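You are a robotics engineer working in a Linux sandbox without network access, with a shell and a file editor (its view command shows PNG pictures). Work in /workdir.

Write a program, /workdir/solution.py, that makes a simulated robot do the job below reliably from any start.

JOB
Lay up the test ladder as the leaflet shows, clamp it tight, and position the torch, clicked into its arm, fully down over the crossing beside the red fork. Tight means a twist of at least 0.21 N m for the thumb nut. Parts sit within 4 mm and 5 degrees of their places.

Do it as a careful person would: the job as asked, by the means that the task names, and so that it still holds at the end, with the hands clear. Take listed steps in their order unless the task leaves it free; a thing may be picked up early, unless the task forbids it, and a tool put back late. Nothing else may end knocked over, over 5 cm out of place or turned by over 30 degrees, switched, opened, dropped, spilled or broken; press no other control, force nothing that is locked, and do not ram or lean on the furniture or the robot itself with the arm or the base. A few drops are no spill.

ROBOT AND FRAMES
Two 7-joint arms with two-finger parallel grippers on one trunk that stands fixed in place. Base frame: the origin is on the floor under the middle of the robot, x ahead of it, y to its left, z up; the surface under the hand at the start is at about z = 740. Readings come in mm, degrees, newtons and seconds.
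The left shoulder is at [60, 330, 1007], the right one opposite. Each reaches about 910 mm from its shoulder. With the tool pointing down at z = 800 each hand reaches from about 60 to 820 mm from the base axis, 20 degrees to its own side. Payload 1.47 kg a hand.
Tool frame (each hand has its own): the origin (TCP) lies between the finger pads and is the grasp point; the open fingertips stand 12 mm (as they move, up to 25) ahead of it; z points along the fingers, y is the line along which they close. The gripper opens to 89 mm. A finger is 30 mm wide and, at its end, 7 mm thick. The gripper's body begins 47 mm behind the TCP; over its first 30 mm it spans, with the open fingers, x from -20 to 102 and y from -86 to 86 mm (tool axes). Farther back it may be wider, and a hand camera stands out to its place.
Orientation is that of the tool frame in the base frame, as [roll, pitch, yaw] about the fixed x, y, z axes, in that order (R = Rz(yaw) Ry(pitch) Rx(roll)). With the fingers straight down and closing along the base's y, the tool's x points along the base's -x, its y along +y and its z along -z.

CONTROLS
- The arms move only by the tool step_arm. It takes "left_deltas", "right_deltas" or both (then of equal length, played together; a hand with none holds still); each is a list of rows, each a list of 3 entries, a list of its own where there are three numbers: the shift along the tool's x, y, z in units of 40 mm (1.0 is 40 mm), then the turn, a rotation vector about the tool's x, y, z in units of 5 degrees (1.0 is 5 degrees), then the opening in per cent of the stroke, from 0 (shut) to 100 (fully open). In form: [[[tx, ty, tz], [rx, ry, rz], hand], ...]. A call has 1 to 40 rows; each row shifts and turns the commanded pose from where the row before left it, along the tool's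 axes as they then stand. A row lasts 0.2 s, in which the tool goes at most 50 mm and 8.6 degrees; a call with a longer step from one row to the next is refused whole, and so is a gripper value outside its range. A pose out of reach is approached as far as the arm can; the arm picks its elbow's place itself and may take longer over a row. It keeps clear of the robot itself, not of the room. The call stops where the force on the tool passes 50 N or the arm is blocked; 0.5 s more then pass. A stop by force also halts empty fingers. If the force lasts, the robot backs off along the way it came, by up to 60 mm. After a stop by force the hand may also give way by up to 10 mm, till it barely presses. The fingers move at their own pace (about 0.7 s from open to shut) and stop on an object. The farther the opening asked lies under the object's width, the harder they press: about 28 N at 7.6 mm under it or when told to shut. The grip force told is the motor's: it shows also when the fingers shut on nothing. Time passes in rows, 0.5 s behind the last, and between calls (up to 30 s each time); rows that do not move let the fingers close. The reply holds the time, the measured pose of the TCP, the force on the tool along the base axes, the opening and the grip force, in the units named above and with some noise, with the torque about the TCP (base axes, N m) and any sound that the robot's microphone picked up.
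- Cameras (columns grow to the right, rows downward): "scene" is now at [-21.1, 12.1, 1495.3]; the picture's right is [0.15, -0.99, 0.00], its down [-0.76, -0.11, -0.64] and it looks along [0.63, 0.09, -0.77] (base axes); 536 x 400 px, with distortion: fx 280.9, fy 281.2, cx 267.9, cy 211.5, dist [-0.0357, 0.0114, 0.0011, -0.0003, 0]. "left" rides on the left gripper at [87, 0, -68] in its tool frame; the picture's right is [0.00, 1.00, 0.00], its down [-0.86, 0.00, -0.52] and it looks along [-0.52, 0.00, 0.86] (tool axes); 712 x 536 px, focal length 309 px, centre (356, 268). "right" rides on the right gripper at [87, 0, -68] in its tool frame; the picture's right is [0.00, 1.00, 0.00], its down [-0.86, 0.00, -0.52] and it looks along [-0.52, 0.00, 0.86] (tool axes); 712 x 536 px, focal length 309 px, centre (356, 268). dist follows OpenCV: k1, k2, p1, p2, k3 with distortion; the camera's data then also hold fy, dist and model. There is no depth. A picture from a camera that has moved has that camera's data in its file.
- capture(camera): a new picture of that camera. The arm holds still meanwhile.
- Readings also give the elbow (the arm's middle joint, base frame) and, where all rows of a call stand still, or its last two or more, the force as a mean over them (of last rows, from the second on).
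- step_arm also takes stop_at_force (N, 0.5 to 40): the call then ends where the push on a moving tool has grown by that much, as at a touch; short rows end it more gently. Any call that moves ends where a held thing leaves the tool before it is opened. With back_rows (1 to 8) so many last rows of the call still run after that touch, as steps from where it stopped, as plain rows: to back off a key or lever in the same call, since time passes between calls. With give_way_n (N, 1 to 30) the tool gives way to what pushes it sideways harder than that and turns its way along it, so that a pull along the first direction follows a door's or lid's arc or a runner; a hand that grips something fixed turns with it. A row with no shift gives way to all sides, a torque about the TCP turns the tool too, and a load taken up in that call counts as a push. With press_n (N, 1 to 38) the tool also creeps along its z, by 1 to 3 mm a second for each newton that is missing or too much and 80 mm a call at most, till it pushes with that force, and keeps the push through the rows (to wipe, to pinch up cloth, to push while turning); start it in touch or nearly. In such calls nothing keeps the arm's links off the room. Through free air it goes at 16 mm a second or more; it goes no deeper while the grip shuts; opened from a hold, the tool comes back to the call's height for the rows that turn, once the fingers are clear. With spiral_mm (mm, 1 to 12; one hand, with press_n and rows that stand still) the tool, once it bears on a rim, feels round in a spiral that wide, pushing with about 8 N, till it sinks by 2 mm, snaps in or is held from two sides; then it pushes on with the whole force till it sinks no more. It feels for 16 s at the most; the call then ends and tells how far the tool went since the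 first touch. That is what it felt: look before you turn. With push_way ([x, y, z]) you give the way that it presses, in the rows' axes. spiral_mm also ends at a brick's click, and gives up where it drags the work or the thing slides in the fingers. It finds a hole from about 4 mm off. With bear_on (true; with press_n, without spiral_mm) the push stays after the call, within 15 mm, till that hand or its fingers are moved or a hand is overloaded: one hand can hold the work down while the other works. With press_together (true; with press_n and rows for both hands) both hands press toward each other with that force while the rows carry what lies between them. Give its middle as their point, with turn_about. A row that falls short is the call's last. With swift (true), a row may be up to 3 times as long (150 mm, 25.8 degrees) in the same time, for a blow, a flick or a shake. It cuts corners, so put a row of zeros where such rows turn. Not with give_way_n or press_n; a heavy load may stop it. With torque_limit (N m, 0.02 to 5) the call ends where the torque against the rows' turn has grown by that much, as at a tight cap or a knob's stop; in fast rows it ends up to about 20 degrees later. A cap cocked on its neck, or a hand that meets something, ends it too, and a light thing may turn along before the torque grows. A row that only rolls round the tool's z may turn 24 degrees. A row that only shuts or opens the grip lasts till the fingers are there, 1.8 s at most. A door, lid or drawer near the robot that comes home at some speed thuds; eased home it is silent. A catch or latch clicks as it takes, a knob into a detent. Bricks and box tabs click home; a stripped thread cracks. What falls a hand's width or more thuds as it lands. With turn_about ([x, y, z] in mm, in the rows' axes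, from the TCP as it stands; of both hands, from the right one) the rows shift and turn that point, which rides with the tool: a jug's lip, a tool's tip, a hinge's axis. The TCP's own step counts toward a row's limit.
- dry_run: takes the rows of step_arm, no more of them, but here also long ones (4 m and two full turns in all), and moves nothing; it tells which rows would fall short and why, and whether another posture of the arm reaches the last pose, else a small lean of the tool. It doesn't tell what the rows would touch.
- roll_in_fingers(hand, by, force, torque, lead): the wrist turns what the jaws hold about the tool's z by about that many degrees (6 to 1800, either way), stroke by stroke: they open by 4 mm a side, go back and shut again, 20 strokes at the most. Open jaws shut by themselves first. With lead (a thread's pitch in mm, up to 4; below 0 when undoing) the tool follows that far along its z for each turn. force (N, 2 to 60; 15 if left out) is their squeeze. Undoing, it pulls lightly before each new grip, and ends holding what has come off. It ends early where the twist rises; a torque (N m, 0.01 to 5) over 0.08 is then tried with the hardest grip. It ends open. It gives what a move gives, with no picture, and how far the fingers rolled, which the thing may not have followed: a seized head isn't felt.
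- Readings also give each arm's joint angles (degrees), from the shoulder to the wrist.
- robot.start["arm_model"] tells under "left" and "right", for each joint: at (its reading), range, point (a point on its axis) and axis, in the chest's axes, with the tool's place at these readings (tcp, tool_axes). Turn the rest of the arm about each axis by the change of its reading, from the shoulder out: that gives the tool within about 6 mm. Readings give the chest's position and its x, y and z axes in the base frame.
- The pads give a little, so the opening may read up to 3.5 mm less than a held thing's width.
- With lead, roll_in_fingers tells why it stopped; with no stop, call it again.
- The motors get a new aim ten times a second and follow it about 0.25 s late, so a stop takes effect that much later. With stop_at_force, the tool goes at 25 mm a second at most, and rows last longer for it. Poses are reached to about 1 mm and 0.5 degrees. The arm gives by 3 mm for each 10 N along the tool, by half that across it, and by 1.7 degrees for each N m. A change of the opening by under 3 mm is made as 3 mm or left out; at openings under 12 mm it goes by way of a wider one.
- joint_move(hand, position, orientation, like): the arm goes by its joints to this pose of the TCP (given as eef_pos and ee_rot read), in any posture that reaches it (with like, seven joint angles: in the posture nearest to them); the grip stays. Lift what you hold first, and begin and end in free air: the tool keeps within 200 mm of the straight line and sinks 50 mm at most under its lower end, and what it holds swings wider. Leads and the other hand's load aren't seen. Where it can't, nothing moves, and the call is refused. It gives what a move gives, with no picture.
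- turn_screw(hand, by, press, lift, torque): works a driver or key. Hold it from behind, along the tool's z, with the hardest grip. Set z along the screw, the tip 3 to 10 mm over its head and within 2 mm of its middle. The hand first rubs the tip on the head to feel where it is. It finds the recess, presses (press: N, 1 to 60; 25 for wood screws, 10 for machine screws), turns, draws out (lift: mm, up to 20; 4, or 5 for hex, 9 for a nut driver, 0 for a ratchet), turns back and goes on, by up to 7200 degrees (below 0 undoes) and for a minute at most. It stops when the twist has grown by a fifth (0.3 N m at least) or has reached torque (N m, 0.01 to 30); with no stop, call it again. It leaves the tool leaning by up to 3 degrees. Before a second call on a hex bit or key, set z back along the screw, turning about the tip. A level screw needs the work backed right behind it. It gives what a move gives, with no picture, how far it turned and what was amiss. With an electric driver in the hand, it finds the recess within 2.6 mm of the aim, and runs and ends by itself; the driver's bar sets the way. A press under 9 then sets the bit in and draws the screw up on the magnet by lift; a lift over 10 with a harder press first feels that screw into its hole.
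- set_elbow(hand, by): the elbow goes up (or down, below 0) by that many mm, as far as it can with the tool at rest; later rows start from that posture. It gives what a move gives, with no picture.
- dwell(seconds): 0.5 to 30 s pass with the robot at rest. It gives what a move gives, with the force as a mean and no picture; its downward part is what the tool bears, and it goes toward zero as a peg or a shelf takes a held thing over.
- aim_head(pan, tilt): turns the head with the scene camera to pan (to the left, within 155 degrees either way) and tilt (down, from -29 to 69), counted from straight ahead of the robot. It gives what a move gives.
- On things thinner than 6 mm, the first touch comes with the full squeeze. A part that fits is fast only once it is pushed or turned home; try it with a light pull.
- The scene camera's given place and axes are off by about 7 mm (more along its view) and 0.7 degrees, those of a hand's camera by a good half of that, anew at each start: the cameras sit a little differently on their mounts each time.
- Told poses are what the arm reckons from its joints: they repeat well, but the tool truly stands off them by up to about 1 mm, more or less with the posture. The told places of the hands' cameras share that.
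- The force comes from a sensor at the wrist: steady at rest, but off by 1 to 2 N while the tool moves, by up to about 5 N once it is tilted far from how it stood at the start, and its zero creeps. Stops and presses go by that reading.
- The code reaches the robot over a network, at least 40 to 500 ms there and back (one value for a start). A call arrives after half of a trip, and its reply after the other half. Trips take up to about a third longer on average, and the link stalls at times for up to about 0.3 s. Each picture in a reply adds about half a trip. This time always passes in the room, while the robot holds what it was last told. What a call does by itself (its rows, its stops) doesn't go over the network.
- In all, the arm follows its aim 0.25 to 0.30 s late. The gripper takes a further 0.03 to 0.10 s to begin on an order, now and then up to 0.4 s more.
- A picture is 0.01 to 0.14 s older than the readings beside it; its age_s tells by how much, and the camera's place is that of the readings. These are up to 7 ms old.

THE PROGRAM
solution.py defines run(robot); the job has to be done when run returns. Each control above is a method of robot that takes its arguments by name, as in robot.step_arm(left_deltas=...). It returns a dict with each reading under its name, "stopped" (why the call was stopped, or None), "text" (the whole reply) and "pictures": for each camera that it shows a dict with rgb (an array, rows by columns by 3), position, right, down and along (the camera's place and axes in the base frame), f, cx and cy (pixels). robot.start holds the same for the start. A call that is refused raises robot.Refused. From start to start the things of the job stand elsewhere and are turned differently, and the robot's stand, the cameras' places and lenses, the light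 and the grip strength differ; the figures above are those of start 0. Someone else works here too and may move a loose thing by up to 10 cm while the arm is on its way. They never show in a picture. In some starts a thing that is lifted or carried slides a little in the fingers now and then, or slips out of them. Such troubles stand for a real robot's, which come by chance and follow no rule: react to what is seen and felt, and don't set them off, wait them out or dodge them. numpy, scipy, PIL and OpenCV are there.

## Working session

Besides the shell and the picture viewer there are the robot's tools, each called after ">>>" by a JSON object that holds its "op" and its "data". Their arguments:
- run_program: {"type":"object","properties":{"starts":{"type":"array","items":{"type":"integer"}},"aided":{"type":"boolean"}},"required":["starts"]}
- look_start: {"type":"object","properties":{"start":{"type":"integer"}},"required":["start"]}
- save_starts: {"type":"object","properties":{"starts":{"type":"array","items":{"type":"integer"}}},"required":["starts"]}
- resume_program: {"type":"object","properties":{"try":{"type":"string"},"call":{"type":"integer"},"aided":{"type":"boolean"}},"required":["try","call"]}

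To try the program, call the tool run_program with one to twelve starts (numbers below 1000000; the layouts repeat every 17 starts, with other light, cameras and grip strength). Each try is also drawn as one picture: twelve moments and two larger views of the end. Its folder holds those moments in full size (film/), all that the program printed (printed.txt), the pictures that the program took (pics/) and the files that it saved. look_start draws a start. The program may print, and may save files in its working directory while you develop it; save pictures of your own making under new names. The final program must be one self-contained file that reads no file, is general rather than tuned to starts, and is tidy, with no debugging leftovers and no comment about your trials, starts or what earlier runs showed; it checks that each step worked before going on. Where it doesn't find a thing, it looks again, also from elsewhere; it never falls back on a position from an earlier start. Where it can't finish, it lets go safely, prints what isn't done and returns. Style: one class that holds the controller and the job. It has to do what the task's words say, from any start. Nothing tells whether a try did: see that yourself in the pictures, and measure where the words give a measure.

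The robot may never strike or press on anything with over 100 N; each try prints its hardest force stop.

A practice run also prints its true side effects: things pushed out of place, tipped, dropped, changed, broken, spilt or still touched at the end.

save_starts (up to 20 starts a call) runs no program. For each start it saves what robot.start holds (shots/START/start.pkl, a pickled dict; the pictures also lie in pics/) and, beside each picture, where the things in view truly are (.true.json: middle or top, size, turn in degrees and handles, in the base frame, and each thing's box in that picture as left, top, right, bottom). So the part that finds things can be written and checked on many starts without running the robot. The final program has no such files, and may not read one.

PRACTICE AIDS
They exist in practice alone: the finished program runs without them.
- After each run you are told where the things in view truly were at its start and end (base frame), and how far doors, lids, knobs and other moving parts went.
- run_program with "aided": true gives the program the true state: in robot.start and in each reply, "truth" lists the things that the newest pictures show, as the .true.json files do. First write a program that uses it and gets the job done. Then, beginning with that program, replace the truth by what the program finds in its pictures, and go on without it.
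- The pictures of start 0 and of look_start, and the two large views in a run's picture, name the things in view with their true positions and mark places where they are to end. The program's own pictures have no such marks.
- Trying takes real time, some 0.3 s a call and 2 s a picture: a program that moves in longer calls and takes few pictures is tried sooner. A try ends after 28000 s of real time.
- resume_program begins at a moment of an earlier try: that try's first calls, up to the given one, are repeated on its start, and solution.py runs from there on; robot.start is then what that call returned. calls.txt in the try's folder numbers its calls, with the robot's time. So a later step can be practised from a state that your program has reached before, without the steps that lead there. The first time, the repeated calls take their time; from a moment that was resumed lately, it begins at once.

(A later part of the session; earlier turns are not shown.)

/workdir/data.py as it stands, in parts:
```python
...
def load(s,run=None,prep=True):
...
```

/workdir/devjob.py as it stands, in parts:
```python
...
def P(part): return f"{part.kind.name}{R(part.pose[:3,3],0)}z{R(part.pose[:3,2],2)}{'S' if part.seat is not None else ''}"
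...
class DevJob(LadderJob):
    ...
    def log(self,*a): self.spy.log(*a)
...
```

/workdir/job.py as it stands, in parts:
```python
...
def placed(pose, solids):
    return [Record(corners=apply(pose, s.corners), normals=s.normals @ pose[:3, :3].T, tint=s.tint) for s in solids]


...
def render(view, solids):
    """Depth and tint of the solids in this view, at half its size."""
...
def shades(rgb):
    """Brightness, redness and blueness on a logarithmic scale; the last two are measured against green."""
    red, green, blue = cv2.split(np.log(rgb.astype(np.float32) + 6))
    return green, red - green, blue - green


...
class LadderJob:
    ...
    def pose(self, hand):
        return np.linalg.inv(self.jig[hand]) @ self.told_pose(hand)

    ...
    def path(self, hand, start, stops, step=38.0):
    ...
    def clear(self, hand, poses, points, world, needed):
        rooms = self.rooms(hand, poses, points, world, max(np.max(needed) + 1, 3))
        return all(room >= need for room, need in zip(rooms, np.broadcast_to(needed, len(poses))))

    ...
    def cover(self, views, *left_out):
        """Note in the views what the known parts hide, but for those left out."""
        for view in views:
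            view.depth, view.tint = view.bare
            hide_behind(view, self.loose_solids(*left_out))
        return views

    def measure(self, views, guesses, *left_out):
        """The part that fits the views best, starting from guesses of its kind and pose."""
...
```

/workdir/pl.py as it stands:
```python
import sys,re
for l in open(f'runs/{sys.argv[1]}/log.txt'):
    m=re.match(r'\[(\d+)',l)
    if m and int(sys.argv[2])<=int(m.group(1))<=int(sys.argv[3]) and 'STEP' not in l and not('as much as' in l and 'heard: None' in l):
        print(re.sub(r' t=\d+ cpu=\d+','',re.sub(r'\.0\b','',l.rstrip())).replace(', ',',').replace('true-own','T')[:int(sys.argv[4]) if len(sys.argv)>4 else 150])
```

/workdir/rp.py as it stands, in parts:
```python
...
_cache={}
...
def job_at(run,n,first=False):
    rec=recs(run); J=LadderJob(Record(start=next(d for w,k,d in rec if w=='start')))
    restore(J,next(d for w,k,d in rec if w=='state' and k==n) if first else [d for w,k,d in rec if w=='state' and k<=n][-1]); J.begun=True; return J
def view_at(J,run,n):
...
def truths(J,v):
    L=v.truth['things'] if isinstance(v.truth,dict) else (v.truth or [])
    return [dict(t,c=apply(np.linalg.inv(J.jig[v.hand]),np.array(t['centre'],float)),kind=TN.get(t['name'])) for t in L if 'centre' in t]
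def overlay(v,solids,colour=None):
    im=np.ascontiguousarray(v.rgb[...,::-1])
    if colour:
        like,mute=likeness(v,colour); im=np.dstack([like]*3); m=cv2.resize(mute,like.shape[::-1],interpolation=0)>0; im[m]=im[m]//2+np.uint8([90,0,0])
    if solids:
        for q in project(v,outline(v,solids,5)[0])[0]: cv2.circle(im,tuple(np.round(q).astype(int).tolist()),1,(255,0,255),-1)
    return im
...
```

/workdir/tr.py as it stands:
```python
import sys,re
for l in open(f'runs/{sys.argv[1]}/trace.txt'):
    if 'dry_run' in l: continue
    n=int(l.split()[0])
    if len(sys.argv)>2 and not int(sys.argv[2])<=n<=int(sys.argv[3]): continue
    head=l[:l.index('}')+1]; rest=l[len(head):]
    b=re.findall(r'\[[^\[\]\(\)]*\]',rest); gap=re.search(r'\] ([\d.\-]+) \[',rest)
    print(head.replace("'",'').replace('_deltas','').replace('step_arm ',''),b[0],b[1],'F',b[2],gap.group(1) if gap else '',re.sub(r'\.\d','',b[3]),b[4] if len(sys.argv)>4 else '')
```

View /tmp/a.png

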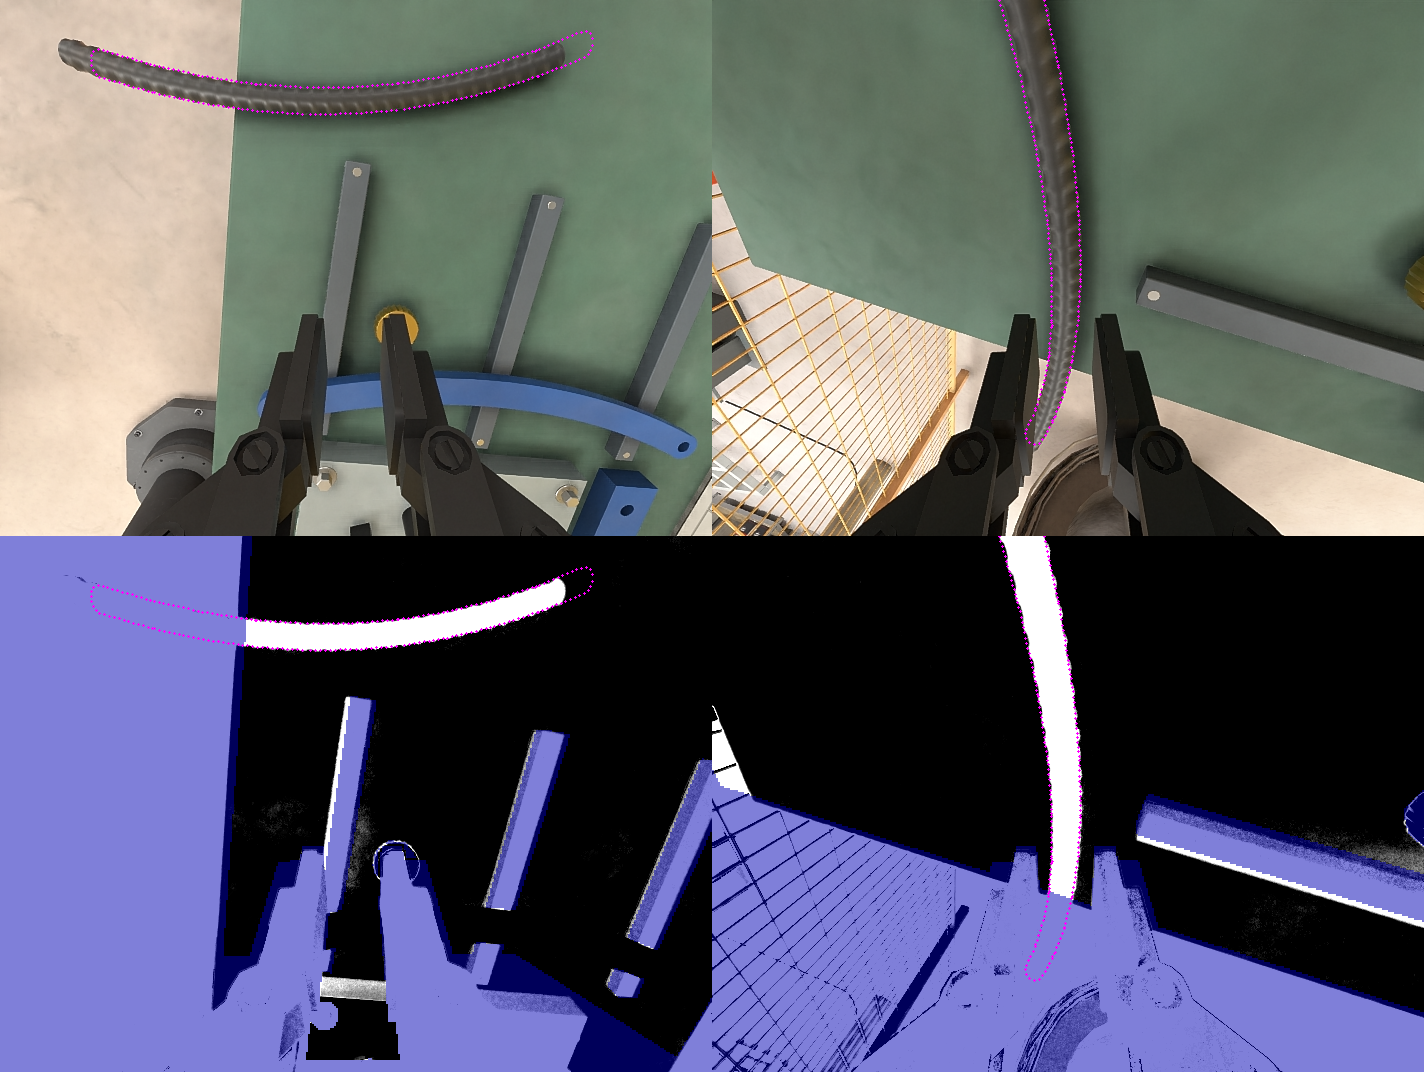

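View /tmp/b.png

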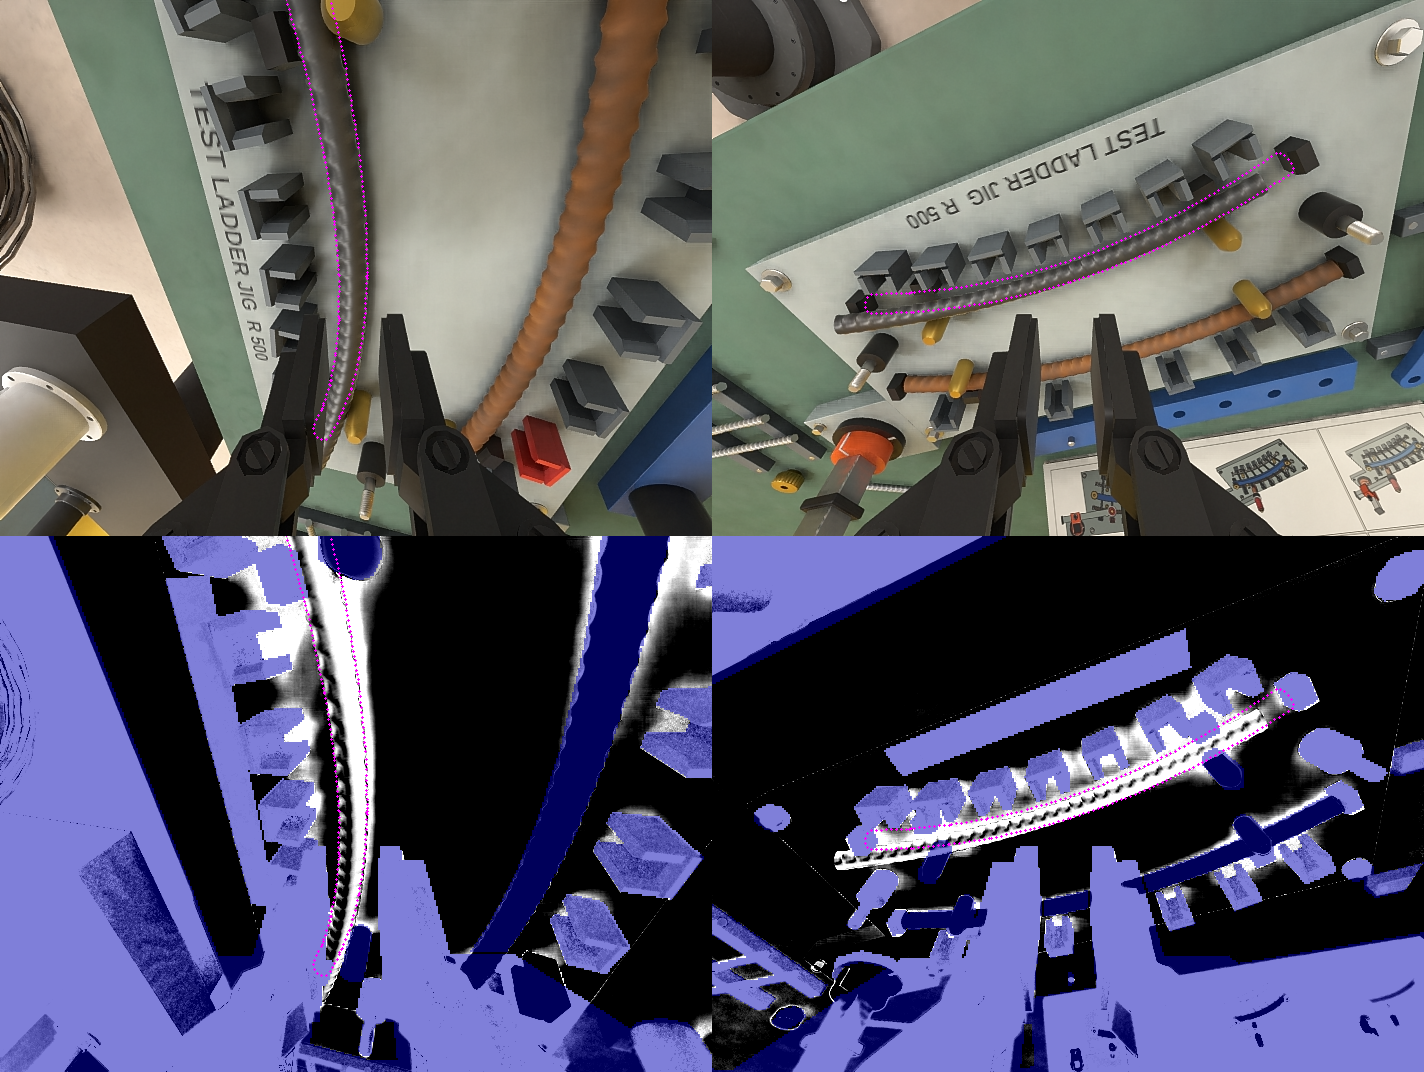

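```bash
cd /workdir && cat > t31.py <<'EOF'
from rp import *
import re,sys,pickle
# collect the confirm events of long parts: run, call, kind, views, state
ev=[]
for run in sorted(os.listdir('runs')):
    if not re.match(r'03[2-37]_',run) or not os.path.exists(f'runs/{run}/log.txt'): continue
    for l in open(f'runs/{run}/log.txt'):
        m=re.match(r'\[(\d+) .*?\] (confirm|NOT CONFIRMED) (long bar|short bar|strap)(\[.*?\])z(\[.*?\])(S?) sc ([\d.\-]+) moved ([\d.]+) (\[.*?\]) (?:true-own (\[.*?\]) tilt (\S+))?',l)
        if m: ev.append((run,int(m[1]),m[2][0]=='c',m[3],m[6],float(m[7]),float(m[8]),eval(m[9]),m[10] and eval(m[10]),m[11]))
pickle.dump(ev,open('ev.pkl','wb'))
for k in ('long bar','short bar','strap'):
    s=[e for e in ev if e[3]==k and e[4]=='S']
    print(k,'seated',len(s),np.round(np.sort([e[5] for e in s]),2)[:22])
    print('  off:',[(e[0],e[1],e[2],e[5],e[8]) for e in s if e[8] and np.linalg.norm(e[8])>4.5])
    s=[e for e in ev if e[3]==k and e[4]!='S']
    print(k,'loose',len(s),'rejected',sum(not e[2] for e in s))
    print('  off:',*[(e[0][4:],e[1],e[5],e[8],e[9]) for e in s if e[2] and e[8] and np.linalg.norm(e[8])>4.5],sep='\n     ')
EOF
python3 t31.py; du -sh runs/037_start105 runs; df -h . | tail -1
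```

```text
long bar seated 105 [0.73 0.84 0.85 0.86 0.88 0.9  0.9  0.91 0.91 0.92 0.92 0.92 0.93 0.93 0.93 0.93 0.93 0.93 0.93 0.93 0.93 0.93]
  off: []
long bar loose 68 rejected 9
  off:
     ('start20', 268, 0.78, [-9.3, 0.2, -1.2], '132')
     ('start20', 274, 0.78, [-11.2, 0.4, -1.8], '132')
     ('start22', 214, 0.83, [4.7, 1.9, -1.1], '9')
     ('start26', 280, 0.95, [-6.1, 2.1, 0.0], '0')
     ('start29', 209, 0.79, [7.7, 0.2, 0.8], '23')
     ('start25', 197, 0.78, [5.6, 0.3, -1.1], '25')
     ('start122', 413, 0.74, [25.8, 0.8, -10.4], '47')
     ('start122', 463, 0.72, [24.3, 0.5, -9.4], '46')
     ('start122', 469, 0.72, [13.3, 2.1, -13.0], '46')
     ('start122', 588, 0.62, [20.4, -0.8, -5.6], '47')
short bar seated 33 [0.53 0.74 0.77 0.77 0.77 0.77 0.78 0.78 0.78 0.79 0.79 0.79 0.8  0.82 0.82 0.84 0.84 0.84 0.84 0.84 0.85 0.85]
  off: [('037_start105', 609, True, 0.53, [0.8, -15.6, 5.7])]
short bar loose 62 rejected 1
  off:
     ('start20', 341, 0.86, [0.0, 1.3, -6.6], '0')
     ('start105', 594, 0.91, [-15.5, -3.1, -0.5], '0')
strap seated 68 [0.7  0.72 0.73 0.73 0.74 0.75 0.75 0.76 0.76 0.77 0.77 0.78 0.78 0.8  0.81 0.81 0.81 0.82 0.82 0.82 0.83 0.83]
  off: []
strap loose 79 rejected 0
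  off:
     ('start17', 329, 0.68, [0.6, 5.2, 9.8], '0')
     ('start139', 237, 0.91, [-4.2, -2.0, 0.1], '0')
201M	runs/037_start105
6.5G	runs
/dev/vda        252G  8.5G   73G  11% /
```

```bash
cd /workdir && cat > t32.py <<'EOF'
from rp import *
run='037_start105'
J=job_at(run,333); part=next(p for p in J.parts if p.kind is LONG_BAR)
vs=J.cover([view_at(J,run,k) for k in (336,339,330,333)],part)
f=J.measure(vs[:2],[(LONG_BAR,part.pose)],part); print(P(f),f.score,f.pose[:3,:3])
print([(t['c'],t.get('tilt'),t.get('yaw')) for t in truths(J,vs[0]) if t['kind'] is LONG_BAR])
rows=[np.hstack([overlay(v,placed(f.pose,part.kind.solids),c) for v in vs[:2]]) for c in (None,'rust')]
rows+=[np.hstack([overlay(v,placed(part.pose,part.kind.solids),None) for v in vs[2:]])]
cv2.imwrite('/tmp/a.png',cv2.resize(np.vstack(rows),None,fx=0.8,fy=0.8,interpolation=cv2.INTER_AREA))
EOF
python3 t32.py
```

```text
long bar[-90.0, 344.0, 763.0]z[1.0, -0.03, 0.04] 0.32772163968834556 [[-0.01 -0.04  1.  ]
 [ 0.68 -0.73 -0.03]
 [ 0.73  0.68  0.04]]
[(array([-89.78, 332.55, 751.62]), 45, -1.0)]
```

View /tmp/a.png

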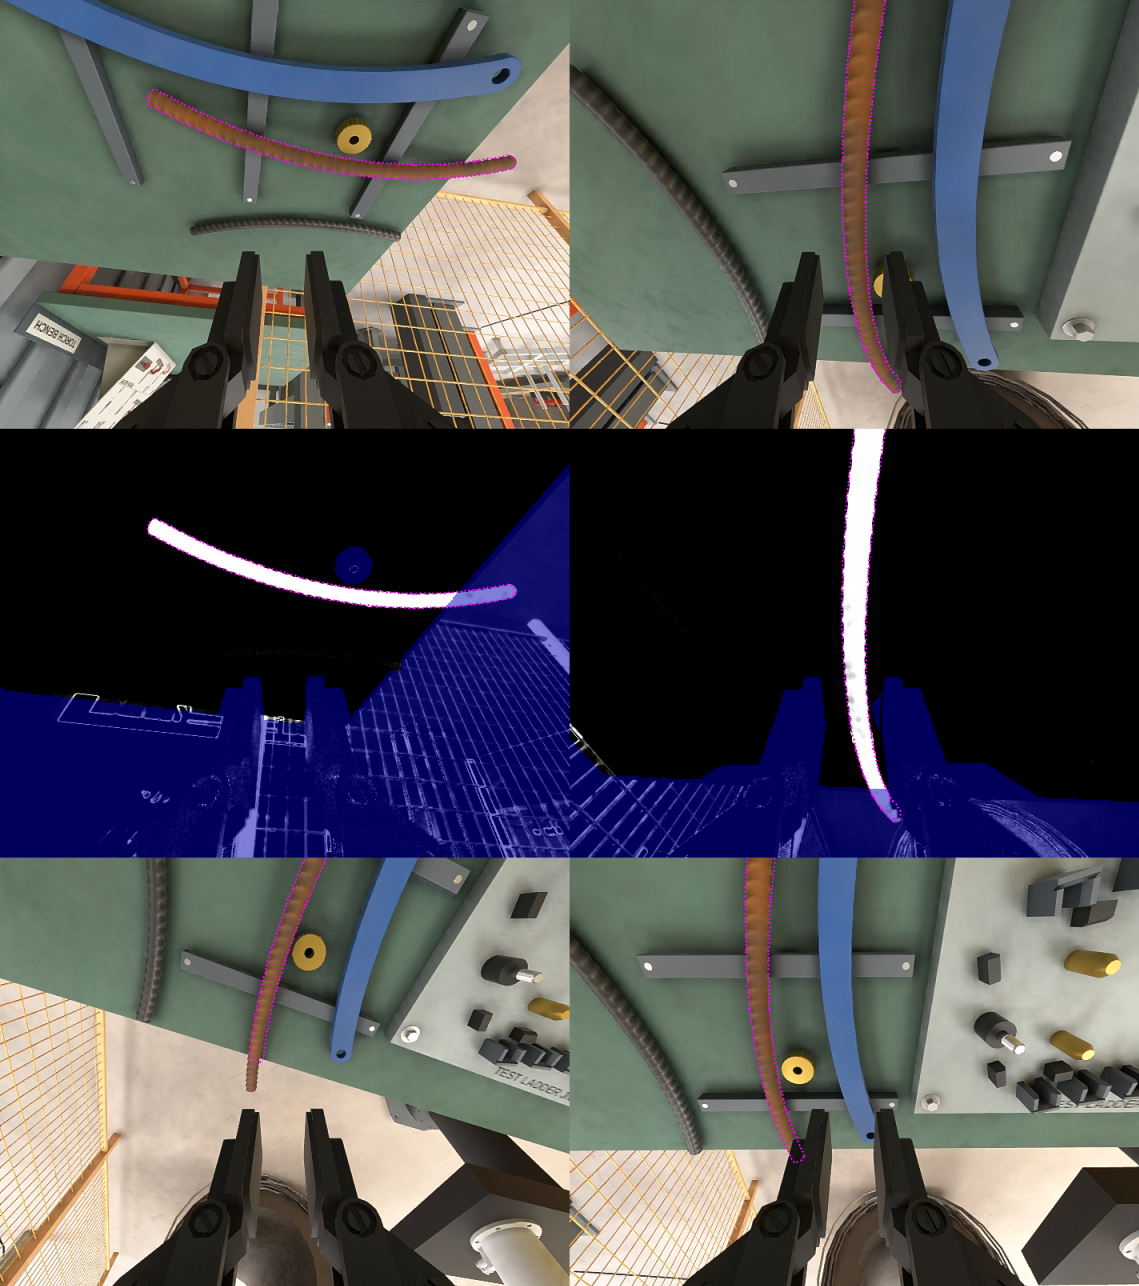

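```bash
cd /workdir && cat > t33.py <<'EOF'
from rp import *
import pickle
ev=pickle.load(open('ev.pkl','rb'))
A=[];B=[];C=[]
for e in [e for e in ev if e[3]=='short bar' and e[4]=='S' and e[5]>0.6][::2]:
    run=e[0]; J=job_at(run,e[1]); part=next(p for p in J.parts if p.kind is SHORT_BAR)
    part.pose=LAYERS[2][1][0]
    a=[];b=[]
    for v in J.cover([view_at(J,run,k) for k in e[7] if k],part):
        L=np.dstack([l-float(o) for l,o in zip(shades(cv2.GaussianBlur(v.rgb,(0,0),1.0)),v.balance)])
        d,t=render(v,placed(part.pose,SHORT_BAR.solids)); m=((d<v.depth+3)&(d<4e3)).astype(np.uint8)
        up=lambda x:cv2.resize(x.astype(np.uint8),L.shape[1::-1],interpolation=0)>0
        ins=up(cv2.erode(m,np.ones((3,3)))); out=up((cv2.dilate(m,np.ones((13,13)))-cv2.dilate(m,np.ones((5,5))))*cv2.erode((v.tint==GREY).astype(np.uint8),np.ones((3,3))))
        a.append(L[ins]); b.append(L[out&(L[...,0]<4.8)])
    a=np.concatenate(a); b=np.concatenate(b)
    print(run,'bar',np.percentile(a,[10,50,90],axis=0).T.round(2).tolist(),'shadow',np.percentile(b,[10,50,90],axis=0).T.round(2).tolist())
    A.append(a);B.append(b)
    _cache.clear() if False else None
A=np.concatenate(A);B=np.concatenate(B); np.savez('/tmp/ab.npz',A=A,B=B)
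EOF
python3 t33.py
```

```text
032_start17 bar [[4.23, 4.46, 4.7], [-0.12, -0.1, -0.04], [-0.21, -0.09, -0.06]] shadow [[4.36, 4.71, 4.78], [-0.16, -0.14, -0.11], [-0.15, -0.11, -0.07]]
032_start20 bar [[4.22, 4.52, 4.83], [-0.12, -0.1, -0.04], [-0.22, -0.08, -0.06]] shadow [[4.14, 4.57, 4.76], [-0.14, -0.12, -0.09], [-0.2, -0.13, -0.09]]
032_start22 bar [[4.21, 4.42, 4.65], [-0.12, -0.09, -0.04], [-0.21, -0.1, -0.07]] shadow [[4.33, 4.7, 4.78], [-0.16, -0.14, -0.11], [-0.15, -0.1, -0.07]]
032_start26 bar [[4.2, 4.42, 4.7], [-0.12, -0.09, -0.04], [-0.22, -0.11, -0.07]] shadow [[4.39, 4.71, 4.78], [-0.15, -0.13, -0.11], [-0.15, -0.11, -0.08]]
032_start29 bar [[4.22, 4.44, 4.64], [-0.12, -0.09, -0.03], [-0.23, -0.1, -0.06]] shadow [[4.33, 4.68, 4.78], [-0.16, -0.14, -0.11], [-0.15, -0.1, -0.06]]
033_start18 bar [[4.24, 4.46, 4.71], [-0.12, -0.1, -0.04], [-0.2, -0.09, -0.06]] shadow [[4.15, 4.68, 4.79], [-0.15, -0.13, -0.1], [-0.17, -0.12, -0.07]]
033_start25 bar [[4.23, 4.45, 4.64], [-0.11, -0.09, -0.03], [-0.23, -0.1, -0.07]] shadow [[4.28, 4.67, 4.78], [-0.16, -0.14, -0.11], [-0.15, -0.1, -0.07]]
033_start30 bar [[4.24, 4.46, 4.7], [-0.12, -0.1, -0.02], [-0.26, -0.09, -0.06]] shadow [[4.28, 4.63, 4.77], [-0.15, -0.12, -0.07], [-0.26, -0.13, -0.08]]
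033_start36 bar [[4.2, 4.46, 4.69], [-0.12, -0.1, -0.04], [-0.2, -0.09, -0.06]] shadow [[4.34, 4.71, 4.79], [-0.16, -0.13, -0.11], [-0.15, -0.11, -0.08]]
033_start41 bar [[4.23, 4.46, 4.69], [-0.12, -0.09, -0.03], [-0.23, -0.1, -0.06]] shadow [[4.29, 4.7, 4.78], [-0.16, -0.14, -0.1], [-0.16, -0.11, -0.07]]
033_start50 bar [[4.2, 4.44, 4.71], [-0.12, -0.09, -0.04], [-0.21, -0.11, -0.07]] shadow [[4.41, 4.72, 4.79], [-0.16, -0.14, -0.12], [-0.14, -0.1, -0.07]]
037_start112 bar [[4.23, 4.49, 4.73], [-0.13, -0.1, -0.05], [-0.19, -0.09, -0.06]] shadow [[4.2, 4.69, 4.78], [-0.15, -0.13, -0.1], [-0.17, -0.12, -0.08]]
037_start114 bar [[4.22, 4.44, 4.66], [-0.12, -0.09, -0.04], [-0.21, -0.09, -0.06]] shadow [[4.3, 4.7, 4.78], [-0.16, -0.14, -0.11], [-0.16, -0.11, -0.06]]
037_start116 bar [[4.25, 4.46, 4.73], [-0.13, -0.1, -0.03], [-0.24, -0.09, -0.07]] shadow [[4.26, 4.63, 4.77], [-0.15, -0.12, -0.07], [-0.27, -0.14, -0.09]]
037_start125 bar [[4.2, 4.46, 4.73], [-0.13, -0.1, -0.04], [-0.21, -0.09, -0.06]] shadow [[4.31, 4.7, 4.78], [-0.16, -0.14, -0.11], [-0.15, -0.11, -0.07]]
037_start135 bar [[4.19, 4.43, 4.71], [-0.12, -0.09, -0.04], [-0.21, -0.1, -0.06]] shadow [[4.35, 4.7, 4.79], [-0.16, -0.14, -0.11], [-0.15, -0.11, -0.07]]
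```

```bash
cd /workdir && python3 pl.py 037_start105 226 284 170; python3 tr.py 037_start105 233 240 | cut -c1-200; python3 tr.py 037_start105 246 252 | cut -c1-200; echo; grep -B6 "grip missed" runs/037_start122/log.txt runs/037_start111/log.txt | grep -v "as much as" | cut -d: -f2- | sed -E 's/ t=[0-9]+ cpu=[0-9]+//; s/\.0\b//g; s/, /,/g; s/true-own/T/; s/^runs[^[]*//' | cut -c1-150
```

```text
[226] confirm pin[-58,-102,768]z[-0,0,1]S sc 0.96 moved 1.2 [223,226] T [-0.5,-0.4,-0.8] tilt 0 yaw -55
[226] PLAN pin[110,-120,758]z[0.75,0.01,0.67] ASIDE->[116,-480,763] l C64 [t13 g26 c15] [t54 g24 c26 d0]
[233] confirm pin[111,-120,757]z[0.72,-0,0.69] sc 0.84 moved 2.5 [230,233] T [-0,-1.2,0.7] tilt 49 yaw -123
[238] felt short 4.8 at [104,-117,788] F [-0.9,0.3,-0.4]
[240] SETBACK a grip missed < grip take take carry_out carry_out
[240] PLAN pin[111,-120,757]z[0.72,-0,0.69]->[-0,-115,767] l C96 [t9 g26 c43] [t54 g24 c47 d7]
[246] confirm pin[111,-120,757]z[0.72,-0,0.69] sc 0.83 moved 0.2 [243,246] T [0,-1.1,0.6] tilt 49 yaw -123
[250] felt short 5.5 at [105,-117,789] F [0,0.2,-0.1]
[252] SETBACK a grip missed < grip take take carry_out carry_out
[252] PLAN pin[111,-120,757]z[0.72,-0,0.69]->[-0,-115,767] l C126 [t9 g26 c72] [t54 g24 c47 d7]
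[258] confirm pin[111,-120,758]z[0.72,0,0.7] sc 0.84 moved 0.3 [255,258] T [-0,-1,0.4] tilt 49 yaw -123
[262] felt short 5.2 at [105,-118,789] F [0.4,0.6,0.1]
[264] SETBACK a grip missed < grip take take carry_out carry_out
[264] PLAN pin[111,-120,758]z[0.72,0,0.7] ASIDE->[52,-540,747] l C177 [t33 g26 c26] [t14 g24 c5 d0]
[270] confirm pin[110,-120,758]z[0.73,0,0.68] sc 0.85 moved 0.9 [267,270] T [0.3,-1.1,0.1] tilt 49 yaw -123
[275] took pin[110,-120,758]z[0.73,0,0.68] ASIDE->[52,-540,747] l C38 [t32 g26 c24] [t14 g24 c6 d0] gap 14.1
[278] felt short 3.1 at [60,-534,772] F [-0.3,1,2.9]
[284] confirm pin[54,-540,748]z[0.71,0.7,0.02] sc 0.87 moved 2.7 [281,284] T [-1,0,-0.6] tilt 90 yaw -46
[284] PLAN pin[54,-540,748]z[0.71,0.7,0.02]->[-0,-115,767] l C55 [t53 g26 c32] [t36 g24 c14 d4]
235 t=371.4 {left: 3} [594.5, 465.2, 829.3] [176.1, -8.1, -3.7] F [0.0, 0.1, 0.0] 26.8 [14, 25, -32, 113, 30, 42, -40] 
236 t=372.5 set_elbow {hand: left, by: 150} [594.7, 465.2, 829.5] [176.2, -8.1, -3.7] F [0.2, 0.8, 0.3] 26.8 [4, 23, -21, 114, 23, 40, -36] 
237 t=375.6 {left: 12, stop_at_force: 4.5} [598.5, 462.9, 788.3] [176.3, -7.8, -3.4] F [-0.5, 0.2, 0.3] 26.8 [2, 28, -19, 113, 26, 35, -38] 
238 t=376.7 {left: 3, stop_at_force: 4.5} [598.5, 462.5, 787.8] [176.3, -7.9, -3.5] F [-0.9, 0.3, -0.4] 26.8 [2, 28, -19, 113, 26, 35, -38] 
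239 t=377.7 {left: 2} [598.6, 462.7, 787.9] [176.4, -7.9, -3.6] F [-1.7, -0.3, -0.7] 26.8 [2, 28, -19, 113, 26, 35, -38] 
240 t=380.7 {left: 12, stop_at_force: 10} [592.9, 466.2, 833.8] [176.3, -7.8, -3.4] F [-0.1, 0.3, -0.2] 26.8 [4, 22, -21, 114, 21, 40, -35] 
248 t=392.4 {left: 2} [593.8, 465.0, 829.3] [176.6, -7.7, -3.8] F [0.1, 0.6, 0.3] 26.8 [4, 23, -21, 114, 22, 40, -35] 
249 t=395.5 {left: 12, stop_at_force: 4.5} [599.4, 462.6, 788.9] [176.6, -7.8, -3.8] F [0.1, 0.9, 0.8] 26.8 [2, 28, -18, 113, 25, 35, -37] 
250 t=396.6 {left: 3, stop_at_force: 4.5} [599.4, 462.7, 788.8] [176.7, -7.9, -3.9] F [0.0, 0.2, -0.1] 26.8 [2, 28, -18, 113, 25, 35, -37] 
251 t=397.6 {left: 2} [599.2, 461.5, 788.6] [176.2, -8.2, -3.3] F [-0.1, 0.5, 0.2] 26.8 [2, 28, -18, 114, 26, 34, -37] 
252 t=400.6 {left: 12, stop_at_force: 10} [593.2, 465.5, 834.2] [176.2, -8.2, -3.3] F [0.4, 0.5, 0.0] 26.8 [3, 22, -20, 114, 21, 40, -35] 

[171] STEP
[171] PLAN pin[110,-120,758]z[0.75,-0.01,0.66]->[-0,-115,767] l C75 [t13 g20 c18] [t54 g24 c47 d7]
[177] confirm pin[110,-120,757]z[0.72,-0.01,0.7] sc 0.78 moved 1.5 [174,177] T [0.2,0.2,1.5] tilt 49 yaw -123
[181] felt short 5.4 at [103,-121,788] F [-1.4,-0.2,0.6]
[183] SETBACK a grip missed < grip take take carry_out carry_out
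--
[313] confirm strap[-4,282,757]z[1,0,0] sc 1.02 moved 0.4 [313,310] T [-0.7,-0.6,1.1] tilt 0 yaw 0
[313] confirm nut[-90,319,749]z[0,-0,1] sc 0.82 moved 0.7 [313,310] T [-1.5,0,0.8] tilt 0 yaw 132
 long bar[-119,339,758]z[1,0.04,0.04]0.65 missing {}
[313] STEP
[313] NUDGE long bar[-119,339,758]z[1,0.04,0.04] gap 20 way [-45,0,0] left [-271,321,783] [-0.06,-0.36,-0.93]
[315] lose long bar[-141,339,758]z[1,0.04,0.04]
[319] SETBACK a grip missed < grip nudge nudge make_room work_on
--
[544] confirm nut[-90,319,749]z[0,-0,1] sc 0.87 moved 6.2 [541,544] T [-1.6,-0.2,0.8] tilt 0 yaw 132
 long bar[-115,360,759]z[1,-0.06,0.02]0.60 missing {}
[544] STEP
[544] NUDGE long bar[-115,360,759]z[1,-0.06,0.02] gap 20 way [-39,-23,0] left [-269,355,786] [-0.11,-0.31,-0.94]
[546] lose long bar[-135,349,759]z[1,-0.06,0.02]
[550] felt short 20 at [-266,363,812] F [-0.3,0.4,0.3]
[550] SETBACK a grip missed < grip nudge nudge make_room work_on
--
[492] confirm rung[-24,-86,779]z[0.98,-0.19,-0]S sc 0.79 moved 0.9 [483,486,489,492] T [-0.6,-1.9,-0.9] tilt 0 yaw 79
[492] confirm rung[-35,-129,778]z[0.96,-0.28,0]S sc 0.88 moved 0.9 [483,486,489,492] T [-0.9,-1.1,0.3] tilt 0 yaw 73
[492] confirm strap[-16,-0,786]z[-0,-1,0]S sc 0.75 moved 0.4 [483,486,489,492] T [-1.7,-1.7,1.1] tilt 0 yaw -90
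[492] STEP
[492] PLAN nut[116,-439,748]z[-0,0,1]->[-46,163,808] l C2 [t0 g42 c2] [t0 g39 c0 d0]
[498] confirm nut[116,-438,748]z[-0,-0,1] sc 0.73 moved 0.6 [495,498] T [-1.5,-0.8,-0.7] tilt 0 yaw -10
[504] SETBACK a grip missed < grip take take carry_out carry_out
```

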